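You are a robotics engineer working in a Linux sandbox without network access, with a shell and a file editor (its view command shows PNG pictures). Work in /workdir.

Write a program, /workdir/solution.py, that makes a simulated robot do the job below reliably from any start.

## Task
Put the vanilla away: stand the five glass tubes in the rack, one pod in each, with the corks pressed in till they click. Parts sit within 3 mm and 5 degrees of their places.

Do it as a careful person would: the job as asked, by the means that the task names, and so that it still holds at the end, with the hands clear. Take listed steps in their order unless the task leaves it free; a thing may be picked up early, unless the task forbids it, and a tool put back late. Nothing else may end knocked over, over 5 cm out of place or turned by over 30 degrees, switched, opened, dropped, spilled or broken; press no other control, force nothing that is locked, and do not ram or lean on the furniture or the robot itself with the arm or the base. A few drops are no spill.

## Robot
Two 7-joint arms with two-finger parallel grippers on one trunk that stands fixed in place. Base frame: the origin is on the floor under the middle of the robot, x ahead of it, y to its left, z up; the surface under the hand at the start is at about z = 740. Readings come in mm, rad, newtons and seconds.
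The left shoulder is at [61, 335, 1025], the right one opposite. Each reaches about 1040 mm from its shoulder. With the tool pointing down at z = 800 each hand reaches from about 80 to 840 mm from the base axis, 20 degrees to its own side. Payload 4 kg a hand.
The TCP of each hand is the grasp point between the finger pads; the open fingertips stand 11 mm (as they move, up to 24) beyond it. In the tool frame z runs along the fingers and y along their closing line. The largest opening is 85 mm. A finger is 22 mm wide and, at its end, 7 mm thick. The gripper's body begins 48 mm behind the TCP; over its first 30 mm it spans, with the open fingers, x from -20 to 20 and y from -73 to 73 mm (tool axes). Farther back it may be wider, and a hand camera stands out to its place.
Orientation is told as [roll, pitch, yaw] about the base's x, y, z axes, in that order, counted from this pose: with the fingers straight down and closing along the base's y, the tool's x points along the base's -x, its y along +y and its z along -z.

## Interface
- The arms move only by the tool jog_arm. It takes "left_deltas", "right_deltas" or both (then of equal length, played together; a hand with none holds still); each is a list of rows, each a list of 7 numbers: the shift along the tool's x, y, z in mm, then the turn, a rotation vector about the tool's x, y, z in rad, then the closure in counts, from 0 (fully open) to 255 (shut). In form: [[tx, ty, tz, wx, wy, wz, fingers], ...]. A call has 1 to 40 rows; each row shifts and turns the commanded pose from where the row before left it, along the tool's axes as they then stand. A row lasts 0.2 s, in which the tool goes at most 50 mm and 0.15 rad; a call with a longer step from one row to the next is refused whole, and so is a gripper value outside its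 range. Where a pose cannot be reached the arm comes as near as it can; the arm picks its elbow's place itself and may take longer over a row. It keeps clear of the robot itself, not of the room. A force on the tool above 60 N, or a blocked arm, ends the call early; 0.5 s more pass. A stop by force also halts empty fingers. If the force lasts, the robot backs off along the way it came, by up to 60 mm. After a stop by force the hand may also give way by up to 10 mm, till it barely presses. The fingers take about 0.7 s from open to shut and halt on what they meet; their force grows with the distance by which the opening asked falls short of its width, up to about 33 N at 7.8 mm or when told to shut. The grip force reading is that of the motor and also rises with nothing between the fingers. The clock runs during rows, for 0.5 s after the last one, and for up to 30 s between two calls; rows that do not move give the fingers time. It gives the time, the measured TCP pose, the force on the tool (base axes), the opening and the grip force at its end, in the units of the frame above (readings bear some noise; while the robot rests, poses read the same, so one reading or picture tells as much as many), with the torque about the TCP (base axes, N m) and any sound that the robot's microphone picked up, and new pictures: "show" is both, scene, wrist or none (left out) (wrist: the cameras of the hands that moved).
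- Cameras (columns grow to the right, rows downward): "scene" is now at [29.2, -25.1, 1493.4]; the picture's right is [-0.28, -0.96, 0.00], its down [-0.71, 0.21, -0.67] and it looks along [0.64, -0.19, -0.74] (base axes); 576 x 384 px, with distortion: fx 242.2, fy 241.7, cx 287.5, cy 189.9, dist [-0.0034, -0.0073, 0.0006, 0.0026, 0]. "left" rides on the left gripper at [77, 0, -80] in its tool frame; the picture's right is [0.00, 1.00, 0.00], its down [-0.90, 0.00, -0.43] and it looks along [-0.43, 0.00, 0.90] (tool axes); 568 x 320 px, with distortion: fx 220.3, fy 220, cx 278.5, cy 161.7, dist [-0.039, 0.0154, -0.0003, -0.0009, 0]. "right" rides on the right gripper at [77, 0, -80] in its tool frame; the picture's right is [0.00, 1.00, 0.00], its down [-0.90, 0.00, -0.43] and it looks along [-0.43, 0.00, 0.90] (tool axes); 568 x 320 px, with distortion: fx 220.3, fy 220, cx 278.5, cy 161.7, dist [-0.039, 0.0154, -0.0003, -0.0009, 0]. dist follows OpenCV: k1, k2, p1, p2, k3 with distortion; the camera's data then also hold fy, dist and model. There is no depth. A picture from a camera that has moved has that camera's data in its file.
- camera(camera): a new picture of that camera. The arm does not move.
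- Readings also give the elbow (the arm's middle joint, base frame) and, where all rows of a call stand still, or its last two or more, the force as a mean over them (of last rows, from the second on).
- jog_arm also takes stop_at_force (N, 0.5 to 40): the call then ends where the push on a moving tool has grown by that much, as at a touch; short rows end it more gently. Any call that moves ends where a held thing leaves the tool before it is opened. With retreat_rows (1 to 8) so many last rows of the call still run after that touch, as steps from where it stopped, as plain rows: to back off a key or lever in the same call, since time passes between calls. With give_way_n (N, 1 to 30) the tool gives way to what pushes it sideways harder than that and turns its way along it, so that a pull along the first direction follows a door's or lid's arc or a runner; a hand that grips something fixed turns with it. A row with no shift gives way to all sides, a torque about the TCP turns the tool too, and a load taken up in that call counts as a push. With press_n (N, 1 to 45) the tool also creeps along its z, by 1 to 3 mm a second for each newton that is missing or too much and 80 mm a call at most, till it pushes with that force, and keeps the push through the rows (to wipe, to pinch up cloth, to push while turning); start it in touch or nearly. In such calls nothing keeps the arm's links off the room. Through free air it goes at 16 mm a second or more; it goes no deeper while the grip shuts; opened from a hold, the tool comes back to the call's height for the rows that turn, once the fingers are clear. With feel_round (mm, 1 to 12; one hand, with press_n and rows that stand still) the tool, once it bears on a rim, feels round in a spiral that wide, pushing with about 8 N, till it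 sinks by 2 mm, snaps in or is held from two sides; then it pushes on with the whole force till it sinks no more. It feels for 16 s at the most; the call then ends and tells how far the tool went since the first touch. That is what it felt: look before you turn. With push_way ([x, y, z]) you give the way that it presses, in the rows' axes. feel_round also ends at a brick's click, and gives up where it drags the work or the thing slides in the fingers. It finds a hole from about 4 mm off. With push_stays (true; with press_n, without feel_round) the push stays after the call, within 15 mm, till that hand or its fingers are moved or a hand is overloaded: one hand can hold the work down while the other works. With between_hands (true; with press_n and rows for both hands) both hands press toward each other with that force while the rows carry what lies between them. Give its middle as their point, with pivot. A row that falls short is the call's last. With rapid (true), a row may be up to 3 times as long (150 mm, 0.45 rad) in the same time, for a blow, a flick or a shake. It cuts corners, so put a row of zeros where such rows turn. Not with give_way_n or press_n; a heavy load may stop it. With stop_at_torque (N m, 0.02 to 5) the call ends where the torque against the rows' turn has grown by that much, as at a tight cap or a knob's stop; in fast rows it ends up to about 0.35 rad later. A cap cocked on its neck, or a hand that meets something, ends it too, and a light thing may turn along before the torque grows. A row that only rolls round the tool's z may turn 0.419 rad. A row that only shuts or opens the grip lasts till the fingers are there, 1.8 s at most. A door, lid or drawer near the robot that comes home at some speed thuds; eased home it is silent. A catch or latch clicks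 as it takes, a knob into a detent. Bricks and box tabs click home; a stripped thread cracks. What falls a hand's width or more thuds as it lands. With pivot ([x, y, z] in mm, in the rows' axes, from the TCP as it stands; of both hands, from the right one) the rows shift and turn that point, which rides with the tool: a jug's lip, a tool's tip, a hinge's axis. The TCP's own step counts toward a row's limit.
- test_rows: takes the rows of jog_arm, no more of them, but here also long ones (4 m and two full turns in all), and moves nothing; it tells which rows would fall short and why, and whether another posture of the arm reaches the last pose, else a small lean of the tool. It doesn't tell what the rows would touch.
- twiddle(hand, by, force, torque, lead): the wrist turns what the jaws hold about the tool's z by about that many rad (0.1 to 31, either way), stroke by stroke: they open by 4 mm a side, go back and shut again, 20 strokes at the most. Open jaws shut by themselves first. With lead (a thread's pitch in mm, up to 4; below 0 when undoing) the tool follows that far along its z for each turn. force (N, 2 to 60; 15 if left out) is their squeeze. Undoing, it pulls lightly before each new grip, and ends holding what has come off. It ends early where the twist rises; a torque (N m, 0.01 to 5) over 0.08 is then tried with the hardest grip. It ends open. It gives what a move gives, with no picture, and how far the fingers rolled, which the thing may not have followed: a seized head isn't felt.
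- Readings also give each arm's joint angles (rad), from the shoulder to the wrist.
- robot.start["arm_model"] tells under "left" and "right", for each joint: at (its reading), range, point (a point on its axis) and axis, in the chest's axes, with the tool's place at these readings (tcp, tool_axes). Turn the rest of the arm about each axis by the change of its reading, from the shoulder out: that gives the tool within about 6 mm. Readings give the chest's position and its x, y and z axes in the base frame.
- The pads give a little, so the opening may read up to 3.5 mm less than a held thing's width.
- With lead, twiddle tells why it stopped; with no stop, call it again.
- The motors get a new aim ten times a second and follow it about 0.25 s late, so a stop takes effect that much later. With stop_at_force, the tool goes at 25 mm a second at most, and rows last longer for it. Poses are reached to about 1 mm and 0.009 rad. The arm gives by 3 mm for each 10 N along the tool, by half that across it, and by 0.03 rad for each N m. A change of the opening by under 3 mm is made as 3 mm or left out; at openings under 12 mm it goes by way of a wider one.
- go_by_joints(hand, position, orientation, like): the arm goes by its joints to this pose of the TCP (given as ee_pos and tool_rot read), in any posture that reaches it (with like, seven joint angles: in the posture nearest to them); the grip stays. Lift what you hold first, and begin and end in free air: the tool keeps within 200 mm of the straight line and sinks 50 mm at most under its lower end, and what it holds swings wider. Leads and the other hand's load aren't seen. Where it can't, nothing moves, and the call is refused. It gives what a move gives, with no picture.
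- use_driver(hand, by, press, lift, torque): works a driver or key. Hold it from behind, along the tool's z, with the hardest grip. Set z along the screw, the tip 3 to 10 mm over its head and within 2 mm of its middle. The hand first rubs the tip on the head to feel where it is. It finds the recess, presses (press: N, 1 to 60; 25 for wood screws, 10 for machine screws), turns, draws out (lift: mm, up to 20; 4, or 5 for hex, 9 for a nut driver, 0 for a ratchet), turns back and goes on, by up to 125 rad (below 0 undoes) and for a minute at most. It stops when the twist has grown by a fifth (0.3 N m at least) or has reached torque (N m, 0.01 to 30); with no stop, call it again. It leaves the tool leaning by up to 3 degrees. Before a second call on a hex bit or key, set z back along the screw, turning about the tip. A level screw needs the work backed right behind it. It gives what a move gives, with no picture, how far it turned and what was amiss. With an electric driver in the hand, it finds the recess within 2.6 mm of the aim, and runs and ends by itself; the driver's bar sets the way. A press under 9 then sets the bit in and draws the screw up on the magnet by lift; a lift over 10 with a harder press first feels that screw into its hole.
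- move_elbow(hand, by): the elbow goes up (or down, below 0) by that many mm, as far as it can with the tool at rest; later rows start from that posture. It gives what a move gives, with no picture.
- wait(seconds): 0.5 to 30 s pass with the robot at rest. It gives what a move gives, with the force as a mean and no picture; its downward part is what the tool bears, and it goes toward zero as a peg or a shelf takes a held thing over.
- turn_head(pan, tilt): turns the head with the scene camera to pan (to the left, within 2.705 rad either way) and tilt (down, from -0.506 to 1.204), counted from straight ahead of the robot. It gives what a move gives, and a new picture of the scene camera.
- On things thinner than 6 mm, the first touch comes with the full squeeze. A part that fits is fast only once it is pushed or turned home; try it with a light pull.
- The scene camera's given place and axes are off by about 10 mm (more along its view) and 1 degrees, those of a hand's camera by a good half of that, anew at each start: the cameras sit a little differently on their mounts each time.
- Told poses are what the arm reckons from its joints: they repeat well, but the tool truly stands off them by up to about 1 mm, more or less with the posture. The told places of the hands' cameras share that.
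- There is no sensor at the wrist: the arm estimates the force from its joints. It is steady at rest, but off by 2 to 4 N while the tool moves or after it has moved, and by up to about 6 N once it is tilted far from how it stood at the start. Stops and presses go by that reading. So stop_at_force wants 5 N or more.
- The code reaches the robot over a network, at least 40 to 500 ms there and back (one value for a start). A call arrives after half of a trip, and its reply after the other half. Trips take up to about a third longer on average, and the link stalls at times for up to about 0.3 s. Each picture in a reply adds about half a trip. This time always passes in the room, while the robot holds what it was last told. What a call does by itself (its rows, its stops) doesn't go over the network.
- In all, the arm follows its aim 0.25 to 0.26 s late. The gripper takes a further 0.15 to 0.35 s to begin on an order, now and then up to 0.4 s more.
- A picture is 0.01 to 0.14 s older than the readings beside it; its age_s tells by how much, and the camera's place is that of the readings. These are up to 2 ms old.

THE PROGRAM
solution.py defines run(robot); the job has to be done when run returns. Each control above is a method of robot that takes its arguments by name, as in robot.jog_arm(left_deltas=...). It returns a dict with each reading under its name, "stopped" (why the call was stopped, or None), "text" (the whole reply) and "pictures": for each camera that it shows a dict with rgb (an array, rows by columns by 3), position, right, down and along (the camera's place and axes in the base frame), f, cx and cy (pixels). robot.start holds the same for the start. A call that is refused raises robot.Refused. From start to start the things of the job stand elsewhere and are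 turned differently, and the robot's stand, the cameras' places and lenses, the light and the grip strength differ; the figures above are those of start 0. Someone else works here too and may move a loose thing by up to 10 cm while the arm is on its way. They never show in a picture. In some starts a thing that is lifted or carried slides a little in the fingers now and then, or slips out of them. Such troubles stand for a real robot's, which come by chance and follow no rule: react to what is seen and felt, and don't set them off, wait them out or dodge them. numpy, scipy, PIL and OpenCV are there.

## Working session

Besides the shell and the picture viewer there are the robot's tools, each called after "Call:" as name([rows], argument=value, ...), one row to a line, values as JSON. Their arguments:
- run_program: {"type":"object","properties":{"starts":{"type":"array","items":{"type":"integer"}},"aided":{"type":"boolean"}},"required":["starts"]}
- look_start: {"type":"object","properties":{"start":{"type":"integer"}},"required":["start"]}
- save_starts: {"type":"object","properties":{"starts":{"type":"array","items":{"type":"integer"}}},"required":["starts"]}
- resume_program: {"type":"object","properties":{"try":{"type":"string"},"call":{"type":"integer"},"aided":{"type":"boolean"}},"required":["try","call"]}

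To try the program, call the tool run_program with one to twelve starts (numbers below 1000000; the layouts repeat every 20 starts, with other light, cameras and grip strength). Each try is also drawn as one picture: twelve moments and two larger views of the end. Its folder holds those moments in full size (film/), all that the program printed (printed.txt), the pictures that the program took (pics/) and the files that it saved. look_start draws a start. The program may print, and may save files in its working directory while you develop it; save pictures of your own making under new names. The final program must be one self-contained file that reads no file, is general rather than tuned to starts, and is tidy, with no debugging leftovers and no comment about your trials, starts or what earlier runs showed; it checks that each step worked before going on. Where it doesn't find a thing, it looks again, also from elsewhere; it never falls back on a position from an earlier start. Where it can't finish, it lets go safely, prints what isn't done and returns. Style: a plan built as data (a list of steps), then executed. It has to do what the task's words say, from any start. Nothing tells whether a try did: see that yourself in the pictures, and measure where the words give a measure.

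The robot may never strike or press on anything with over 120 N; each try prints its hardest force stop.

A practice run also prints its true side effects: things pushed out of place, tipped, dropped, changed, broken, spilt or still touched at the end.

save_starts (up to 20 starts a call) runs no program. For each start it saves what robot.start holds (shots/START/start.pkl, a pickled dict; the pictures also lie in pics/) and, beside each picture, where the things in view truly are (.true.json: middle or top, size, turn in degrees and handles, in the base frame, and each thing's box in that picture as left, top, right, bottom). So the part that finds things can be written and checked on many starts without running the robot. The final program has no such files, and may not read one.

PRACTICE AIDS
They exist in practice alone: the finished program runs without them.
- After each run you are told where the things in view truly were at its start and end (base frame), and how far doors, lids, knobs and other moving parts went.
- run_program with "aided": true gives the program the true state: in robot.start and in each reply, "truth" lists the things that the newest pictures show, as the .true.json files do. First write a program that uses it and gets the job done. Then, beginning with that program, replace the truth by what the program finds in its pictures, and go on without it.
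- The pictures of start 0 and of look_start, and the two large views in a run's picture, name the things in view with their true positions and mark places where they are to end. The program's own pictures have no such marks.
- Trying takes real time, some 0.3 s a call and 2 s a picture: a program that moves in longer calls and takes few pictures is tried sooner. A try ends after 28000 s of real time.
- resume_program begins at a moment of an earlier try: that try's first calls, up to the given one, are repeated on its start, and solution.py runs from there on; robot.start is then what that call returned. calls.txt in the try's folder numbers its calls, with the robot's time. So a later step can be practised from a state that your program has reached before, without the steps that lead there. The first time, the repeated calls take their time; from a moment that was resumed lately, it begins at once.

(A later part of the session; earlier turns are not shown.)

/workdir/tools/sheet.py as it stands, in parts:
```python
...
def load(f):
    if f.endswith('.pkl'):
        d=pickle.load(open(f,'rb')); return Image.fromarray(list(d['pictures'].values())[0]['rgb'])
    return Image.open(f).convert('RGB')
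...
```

```bash
cd /workdir && python - <<'E'
import json
for n in range(20):
    T=json.load(open(f'shots/{n}/pics/000_scene.true.json'))['things']
    print(n,len(T),' '.join(f"{t['name'][0]}{t['yaw']:.0f}/{t['tilt']}" for t in T if t['name'][0]!='c'), '|', ' '.join(f"{t['centre'][0]:.0f},{t['centre'][1]:.0f},{t['centre'][2]:.0f}/{t['tilt']}" for t in T if t['name'][0]=='c'))
E
cat tools/sheet.py tools/geo.py; ls runs/008_start4 | head -50
```

```text
0 16 t-84/0 g-97/90 w-91/90 g-97/90 w-91/90 g-97/90 w-91/90 g-97/90 w-91/90 g-97/90 w-91/90 | 472,-213,753/0 427,-360,753/0 653,-523,753/0 482,-162,753/0 448,-276,753/0
1 16 t-83/0 g-92/90 w-96/90 g-92/90 w-96/90 g-92/90 w-96/90 g-92/90 w-96/90 g-92/90 w-96/90 | 376,-254,753/0 466,-57,753/0 558,-481,753/0 610,-485,753/0 439,-475,753/0
2 16 t-99/0 g-91/90 w-90/90 g-91/90 w-90/90 g-91/90 w-90/90 g-91/90 w-90/90 g-91/90 w-90/90 | 447,-80,753/0 736,-31,753/0 522,-179,763/0 477,-428,753/0 494,-380,763/0
3 16 t-94/0 g-84/90 w-87/90 g-84/90 w-87/90 g-84/90 w-87/90 g-84/90 w-87/90 g-84/90 w-87/90 | 499,-381,753/0 483,-101,753/0 640,-510,753/0 720,-119,753/0 433,-209,753/0
4 16 t-96/0 g-90/90 w-100/90 g-90/90 w-100/90 g-90/90 w-100/90 g-90/90 w-100/90 g-90/90 w-100/90 | 549,-301,763/0 428,-399,753/0 584,-389,753/0 450,14,753/0 654,-104,753/69
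5 16 t-90/0 g-79/90 w-90/90 g-79/90 w-90/90 g-79/90 w-90/90 g-79/90 w-90/90 g-79/90 w-90/90 | 587,-413,753/0 635,-410,753/0 549,-294,763/0 720,-104,753/0 758,-410,753/0
6 16 t-101/0 g-82/90 w-92/90 g-82/90 w-92/90 g-82/90 w-92/90 g-82/90 w-92/90 g-82/90 w-92/90 | 517,50,753/0 493,-223,763/0 457,-374,753/0 525,-506,753/0 702,-513,753/0
7 16 t-104/0 g-94/90 w-90/90 g-94/90 w-90/90 g-94/90 w-90/90 g-94/90 w-90/90 g-94/90 w-90/90 | 433,-87,753/0 463,-413,753/0 417,37,753/0 539,-409,753/0 386,-229,753/0
8 16 t-95/0 g-89/90 w-93/90 g-89/90 w-93/90 g-89/90 w-93/90 g-89/90 w-93/90 g-89/90 w-93/90 | 481,-487,753/0 425,-44,753/0 694,-187,753/0 473,-233,763/0 414,-170,753/0
9 16 t-89/0 g-95/90 w-90/90 g-95/90 w-90/90 g-95/90 w-90/90 g-95/90 w-90/90 g-95/90 w-90/90 | 466,-375,753/0 453,-293,753/0 671,-468,753/0 517,-134,753/0 589,-166,763/0
10 16 t-89/0 g-81/90 w-91/90 g-81/90 w-91/90 g-81/90 w-91/90 g-81/90 w-91/90 g-81/90 w-91/90 | 496,-336,763/0 628,-163,753/0 422,-332,753/0 436,-174,753/0 423,-513,753/0
11 16 t-90/0 g-94/90 w-88/90 g-94/90 w-88/90 g-94/90 w-88/90 g-94/90 w-88/90 g-94/90 w-88/90 | 656,-18,753/0 649,-89,753/0 614,-448,753/66 391,-174,753/0 529,-422,763/0
12 16 t-93/0 g-102/90 w-77/90 g-102/90 w-77/90 g-102/90 w-77/90 g-102/90 w-77/90 g-102/90 w-77/90 | 476,-363,763/0 655,-111,753/0 426,-302,753/0 486,-308,763/0 549,-517,753/0
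13 16 t-90/0 g-83/90 w-90/90 g-83/90 w-90/90 g-83/90 w-90/90 g-83/90 w-90/90 g-83/90 w-90/90 | 547,-371,763/0 490,-452,753/65 601,-467,753/0 672,-88,753/0 437,-212,753/0
14 16 t-90/0 g-96/90 w-92/90 g-96/90 w-92/90 g-96/90 w-92/90 g-96/90 w-92/90 g-96/90 w-92/90 | 457,3,753/0 705,106,753/0 415,-230,753/0 456,68,753/0 488,-117,753/0
15 16 t-86/0 g-87/90 w-90/90 g-87/90 w-90/90 g-87/90 w-90/90 g-87/90 w-90/90 g-87/90 w-90/90 | 498,-448,763/0 508,-178,753/0 488,-239,753/0 460,-155,753/0 454,-385,753/0
16 16 t-98/0 g-84/90 w-92/90 g-84/90 w-92/90 g-84/90 w-92/90 g-84/90 w-92/90 g-84/90 w-92/90 | 499,117,753/0 491,-69,753/0 464,-300,753/0 607,-143,763/0 625,-403,753/0
17 16 t-87/0 g-95/90 w-90/90 g-95/90 w-90/90 g-95/90 w-90/90 g-95/90 w-90/90 g-95/90 w-90/90 | 498,-391,763/0 438,-117,753/0 738,-415,753/180 474,-498,753/0 366,-436,753/0
18 16 t-90/0 g-106/90 w-90/90 g-106/90 w-90/90 g-106/90 w-90/90 g-106/90 w-90/90 g-106/90 w-90/90 | 505,174,753/0 652,-410,753/0 450,-115,753/0 548,-328,763/0 494,-416,753/0
19 16 t-85/0 g-94/90 w-90/90 g-94/90 w-90/90 g-94/90 w-90/90 g-94/90 w-90/90 g-94/90 w-90/90 | 642,-44,753/0 688,-251,753/69 665,-159,753/0 536,-546,753/0 432,-244,753/0
import sys,pickle,numpy as np
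from PIL import Image, ImageDraw
def load(f):
    if f.endswith('.pkl'):
        d=pickle.load(open(f,'rb')); return Image.fromarray(list(d['pictures'].values())[0]['rgb'])
    return Image.open(f).convert('RGB')
def sheet(out,files,cols=2,scale=1.5,crop=None):
    ims=[load(f) for f in files]
    if crop: ims=[i.crop(crop) for i in ims]
    w=int(max(i.width for i in ims)*scale); h=int(max(i.height for i in ims)*scale)
    W=Image.new('RGB',(w*cols,h*((len(ims)+cols-1)//cols)))
    for k,(im,f) in enumerate(zip(ims,files)):
        im=im.resize((int(im.width*scale),int(im.height*scale)),Image.BICUBIC)
        ImageDraw.Draw(im).text((3,3),f.split('/')[-1],fill=(255,255,0))
        W.paste(im,((k%cols)*w,(k//cols)*h))
    W.save(out)
if __name__=='__main__':
    a=sys.argv[1:]; crop=None
    if a[3].startswith('c'+'='): crop=tuple(map(int,a.pop(3)[2:].split(',')))
    sheet(a[0],a[3:],int(a[1]),float(a[2]),crop)
import numpy as np, cv2, pickle, json
from PIL import Image
def lp(f):
    if f.endswith('.png'):
        d=json.load(open(f[:-4]+'.json')); d['rgb']=np.array(Image.open(f).convert('RGB'))
        for k in ('position','right','down','along','dist'): d[k]=np.array(d[k],float)
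        return d
    d=pickle.load(open(f,'rb')); return list(d['pictures'].values())[0]
def proj(c,P):
    P=np.asarray(P,float); d=P-c['position']
    z=d@c['along']; x=d@c['right']/z; y=d@c['down']/z
    k1,k2,p1,p2,k3=c['dist']; r=x*x+y*y; g=1+r*(k1+r*(k2+r*k3))
    return np.stack([c['cx']+c['f']*(x*g+2*p1*x*y+p2*(r+2*x*x)), c['cy']+c['fy']*(y*g+p1*(r+2*y*y)+2*p2*x*y)],-1)
def ray(c,uv):
    K=np.array([[c['f'],0,c['cx']],[0,c['fy'],c['cy']],[0,0,1]])
    n=cv2.undistortPoints(np.array(uv,float).reshape(-1,1,2),K,np.array(c['dist'])).reshape(-1,2)
    d=n[:,:1]*c['right']+n[:,1:]*c['down']+c['along']
    return d/np.linalg.norm(d,axis=1,keepdims=True)
def onz(c,uv,z):
    d=ray(c,uv); return c['position']+d*((z-c['position'][2])/d[:,2:])
def plane(c,o,u,v,ur,vr,res):
    a=np.arange(ur[0],ur[1],res); b=np.arange(vr[0],vr[1],res)
    P=np.array(o,float)+a[None,:,None]*np.array(u,float)+b[:,None,None]*np.array(v,float)
    m=proj(c,P).astype(np.float32)
    return cv2.remap(c['rgb'],m[...,0],m[...,1],cv2.INTER_CUBIC)
def grid(im,ur,vr,res,step=10,gamma=1):
    im=np.ascontiguousarray((255*(im/255.)**gamma).astype(np.uint8))
    for u in range(int(np.ceil(ur[0]/step))*step,int(ur[1]),step):
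        x=int(round((u-ur[0])/res)); im[:,x:x+1][::3]=(0,255,255); cv2.putText(im,str(u),(x+1,10),0,0.33,(255,255,0))
    for v in range(int(np.ceil(vr[0]/step))*step,int(vr[1]),step):
        y=int(round((v-vr[0])/res)); im[y:y+1,::3]=(0,255,255); cv2.putText(im,str(v),(1,y-1),0,0.33,(255,255,0))
    return im
def stack(out,ims,horizontal=False):
    if horizontal:
        W=Image.new('RGB',(sum(i.shape[1] for i in ims),max(i.shape[0] for i in ims))); x=0
        for i in ims: W.paste(Image.fromarray(i),(x,0)); x+=i.shape[1]
    else:
        W=Image.new('RGB',(max(i.shape[1] for i in ims),sum(i.shape[0] for i in ims))); y=0
        for i in ims: W.paste(Image.fromarray(i),(0,y)); y+=i.shape[0]
    W.save(out)
calls.txt
film
film.png
pics
printed.txt
solution.py
v0002_survey_left.pkl
v0004_survey_right.pkl
v0005_survey_scene.pkl
v0007_calib_left.pkl
v0009_calib_left.pkl
v0012_calib_left.pkl
v0014_calib_left.pkl
v0018_calib_right.pkl
v0020_calib_right.pkl
v0022_calib_right.pkl
v0024_calib_right.pkl
v0027_pre_tube_left.pkl
v0029_at_tube_left.pkl
v0032_lifted_tube_left.pkl
v0035_held_tube_left.pkl
v0036_seen_tube_right.pkl
v0041_placed_tube_left.pkl
v0043_pre_tube_left.pkl
v0045_at_tube_left.pkl
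v0048_lifted_tube_left.pkl
v0051_held_tube_left.pkl
v0052_seen_tube_right.pkl
v0057_placed_tube_left.pkl
v0058_after_tube_right.pkl
v0060_pre_tube_left.pkl
v0062_at_tube_left.pkl
v0065_lifted_tube_left.pkl
v0068_held_tube_left.pkl
v0069_seen_tube_right.pkl
v0074_placed_tube_left.pkl
v0076_pre_tube_left.pkl
v0078_at_tube_left.pkl
v0081_lifted_tube_left.pkl
v0084_held_tube_left.pkl
v0085_seen_tube_right.pkl
v0090_placed_tube_left.pkl
v0091_after_tube_right.pkl
v0093_pre_tube_left.pkl
v0095_at_tube_left.pkl
v0098_lifted_tube_left.pkl
v0101_held_tube_left.pkl
v0102_seen_tube_right.pkl
v0107_placed_tube_left.pkl
v0110_done_tube_scene.pkl
```

```bash
cd /workdir
cat > tools/vv.py <<'E'
import sys,pickle,numpy as np,cv2,glob
from PIL import Image, ImageDraw
def lv(f):
    d=pickle.load(open(f,'rb')); p=d['pic']; p['rgb']=cv2.imdecode(p['png'],cv2.IMREAD_COLOR); return d
def sheet(out,ims,cols=2,scale=1.5,names=None):
    ims=[Image.fromarray(np.ascontiguousarray(i)) for i in ims]
    w=int(max(i.width for i in ims)*scale); h=int(max(i.height for i in ims)*scale)
    W=Image.new('RGB',(w*cols,h*((len(ims)+cols-1)//cols)))
    for k,im in enumerate(ims):
        if scale!=1: im=im.resize((int(im.width*scale),int(im.height*scale)),Image.BICUBIC)
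        if names: ImageDraw.Draw(im).text((3,3),names[k],fill=(255,255,0))
        W.paste(im,((k%cols)*w,(k//cols)*h))
    W.save(out)
if __name__=='__main__':
    a=sys.argv[1:]; crop=None
    if a[3].startswith('c='): crop=tuple(map(int,a.pop(3)[2:].split(',')))
    ims=[lv(f)['pic']['rgb'] if f.endswith('.pkl') else np.array(Image.open(f).convert('RGB')) for f in a[3:]]
    if crop: ims=[i[crop[1]:crop[3],crop[0]:crop[2]] for i in ims]
    sheet(a[0],ims,int(a[1]),float(a[2]),[f.replace('runs/','') for f in a[3:]])
E
python tools/vv.py out/a.png 3 1.1 runs/008_start4/v00{02,04,05,07,09,12,14,18,20,22,24,27}*.pkl; ls runs/008_start4/pics | head -5; du -sh runs/008_start4/*/
```

```text
000_left.json
000_left.png
000_right.json
000_right.png
000_scene.json
2.9M	runs/008_start4/film/
28M	runs/008_start4/pics/
```

View /workdir/out/a.png

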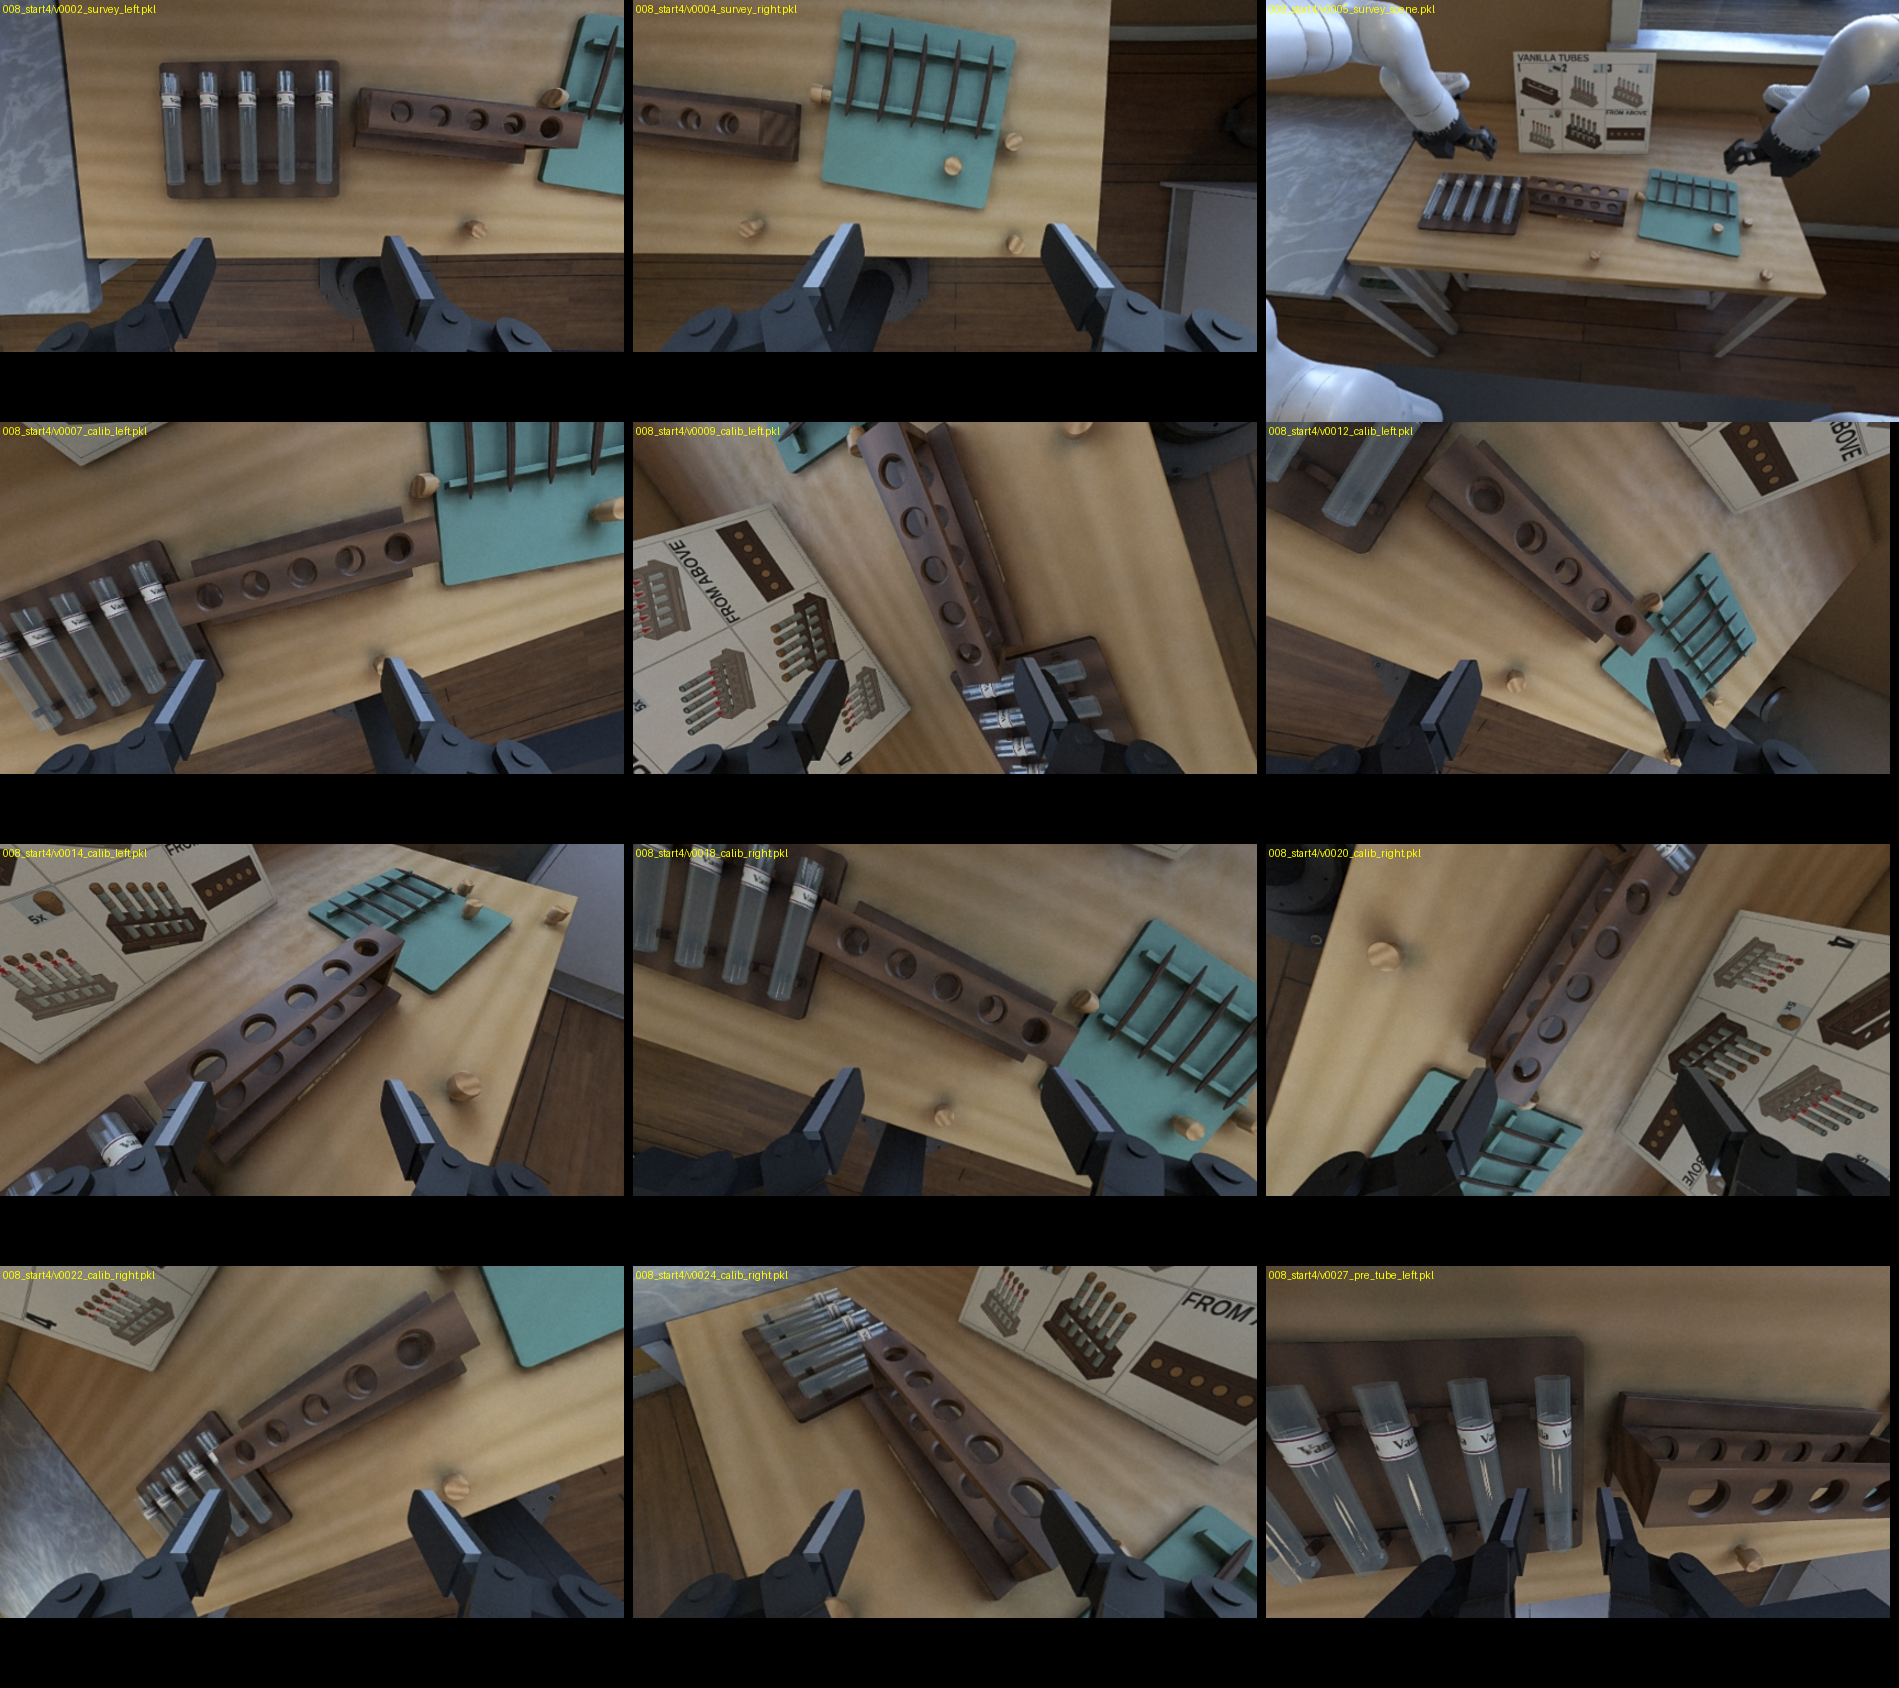

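```bash
cd /workdir && d=runs/008_start2; ls $d/*.pkl | sed 's/.*\///' | tr '\n' ' ' | cut -c1-3000; f() { ls $d/v*_$1_*.pkl | sed -n ${2}p; }; python tools/vv.py out/a.png 3 1.1 $(f at_tube 3) $(f lifted_tube 3) $(f held_tube 3) $(f seen_tube 3) $(f placed_tube 3) $(f pre_pod 3) $(f at_pod 3) $(f lifted_pod 3) $(f held_pod 3) $(f seen_pod 3) $(f placed_pod 3) $(f after_pod 2) $(f pre_cork 3) $(f at_cork 3) $(f lifted_cork 3) 
```

```text
v0002_survey_left.pkl v0004_survey_right.pkl v0005_survey_scene.pkl v0007_calib_left.pkl v0009_calib_left.pkl v0011_calib_left.pkl v0013_calib_left.pkl v0016_calib_right.pkl v0018_calib_right.pkl v0021_calib_right.pkl v0024_calib_right.pkl v0027_pre_tube_left.pkl v0029_at_tube_left.pkl v0032_lifted_tube_left.pkl v0035_held_tube_left.pkl v0036_seen_tube_right.pkl v0041_placed_tube_left.pkl v0043_pre_tube_left.pkl v0045_at_tube_left.pkl v0048_lifted_tube_left.pkl v0051_held_tube_left.pkl v0052_seen_tube_right.pkl v0057_placed_tube_left.pkl v0058_after_tube_right.pkl v0060_pre_tube_left.pkl v0062_at_tube_left.pkl v0065_lifted_tube_left.pkl v0068_held_tube_left.pkl v0069_seen_tube_right.pkl v0074_placed_tube_left.pkl v0076_pre_tube_left.pkl v0078_at_tube_left.pkl v0081_lifted_tube_left.pkl v0084_held_tube_left.pkl v0085_seen_tube_right.pkl v0090_placed_tube_left.pkl v0091_after_tube_right.pkl v0093_pre_tube_left.pkl v0095_at_tube_left.pkl v0098_lifted_tube_left.pkl v0101_held_tube_left.pkl v0102_seen_tube_right.pkl v0107_placed_tube_left.pkl v0110_done_tube_scene.pkl v0111_done_tube_right.pkl v0113_pre_pod_right.pkl v0115_at_pod_right.pkl v0118_lifted_pod_right.pkl v0122_held_pod_right.pkl v0123_seen_pod_left.pkl v0128_placed_pod_right.pkl v0130_pre_pod_right.pkl v0132_at_pod_right.pkl v0135_lifted_pod_right.pkl v0138_held_pod_right.pkl v0139_seen_pod_left.pkl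 v0144_placed_pod_right.pkl v0145_after_pod_left.pkl v0147_pre_pod_right.pkl v0149_at_pod_right.pkl v0152_lifted_pod_right.pkl v0155_held_pod_right.pkl v0156_seen_pod_left.pkl v0161_placed_pod_right.pkl v0163_pre_pod_right.pkl v0165_at_pod_right.pkl v0168_lifted_pod_right.pkl v0171_held_pod_right.pkl v0172_seen_pod_left.pkl v0177_placed_pod_right.pkl v0178_after_pod_left.pkl v0180_pre_pod_right.pkl v0182_at_pod_right.pkl v0185_lifted_pod_right.pkl v0188_held_pod_right.pkl v0189_seen_pod_left.pkl v0194_placed_pod_right.pkl v0197_done_pod_scene.pkl v0198_done_pod_right.pkl v0200_pre_cork_right.pkl v0202_at_cork_right.pkl v0205_lifted_cork_right.pkl v0208_held_cork_right.pkl v0209_seen_cork_left.pkl v0218_placed_cork_right.pkl v0220_pre_cork_right.pkl v0222_at_cork_right.pkl v0225_lifted_cork_right.pkl v0228_held_cork_right.pkl v0229_seen_cork_left.pkl v0239_placed_cork_right.pkl v0240_after_cork_left.pkl v0242_pre_cork_right.pkl v0244_at_cork_right.pkl v0247_lifted_cork_right.pkl v0250_held_cork_right.pkl v0251_seen_cork_left.pkl v0261_placed_cork_right.pkl v0263_pre_cork_right.pkl v0265_at_cork_right.pkl v0268_lifted_cork_right.pkl v0271_held_cork_right.pkl v0272_seen_cork_left.pkl v0283_placed_cork_right.pkl v0284_after_cork_left.pkl v0286_pre_cork_right.pkl v0288_at_cork_right.pkl v0291_lifted_cork_right.pkl v0294_held_cork_right.pkl v0295_seen_cork_left.pkl v0307_placed_cork_right.pkl v0310_done_cork_scene.pkl v0311_done_cork_right.pkl 
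```

View /workdir/out/a.png

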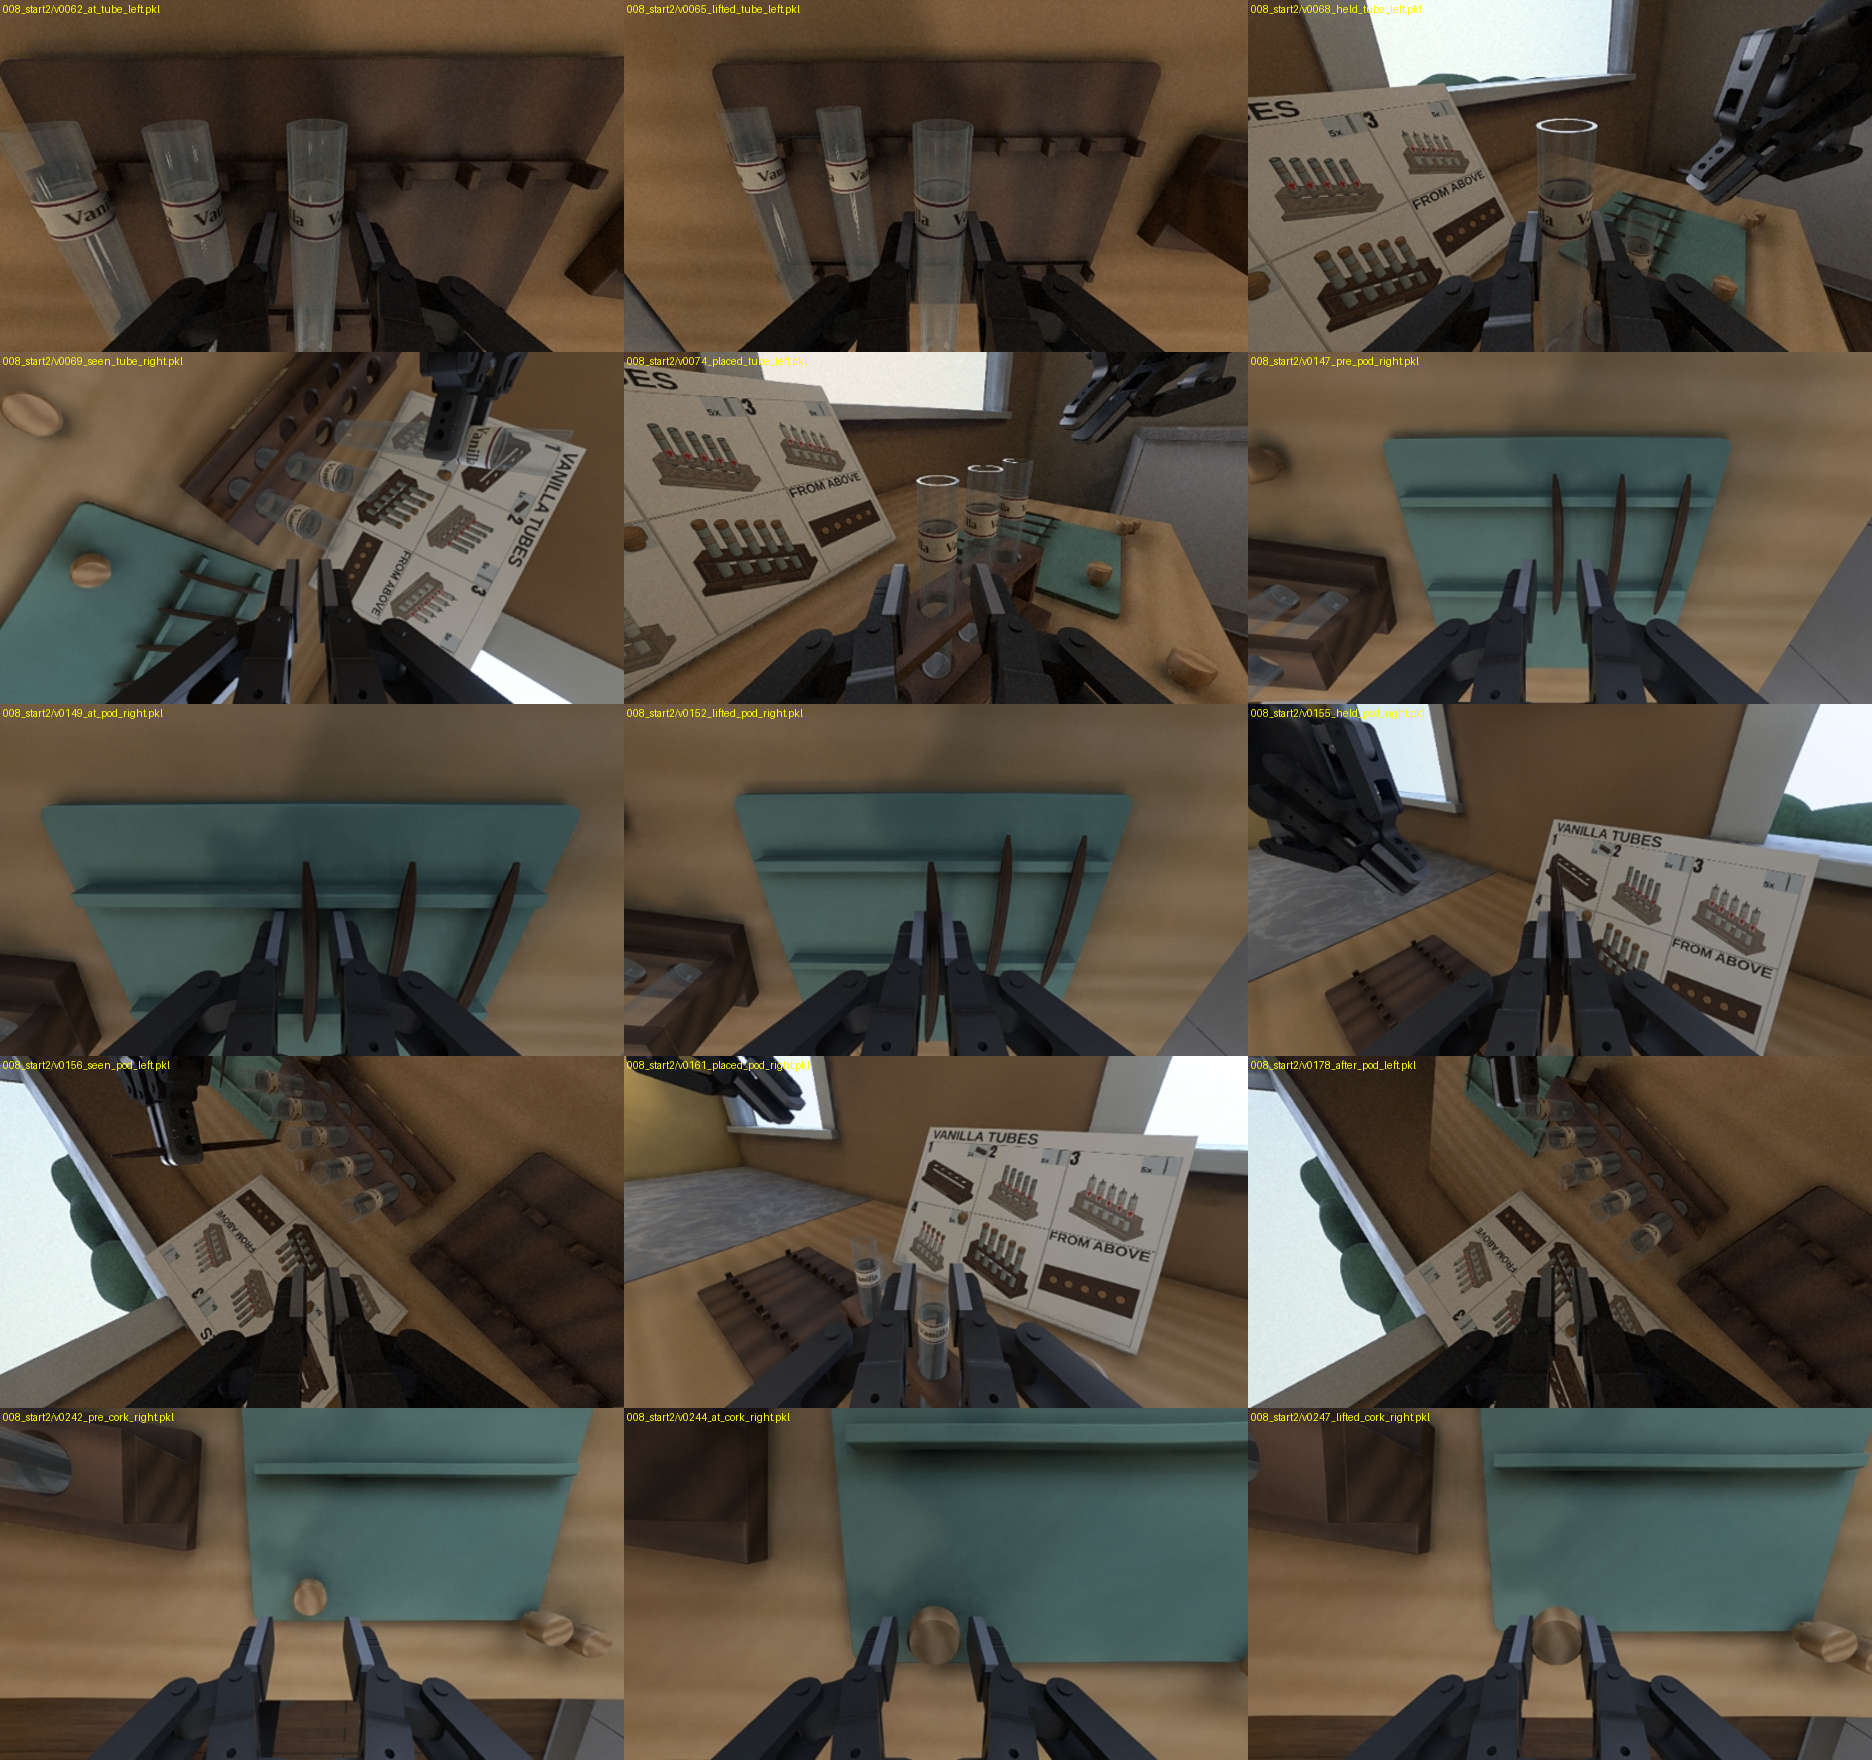

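```bash
cd /workdir && python tools/vv.py out/a.png 4 0.85 $(for n in 2 3 5 7 8 9 10 11 12 13; do ls runs/008_start$n/v*survey_{left,right}.pkl; done)
```

```text
(no output)
```

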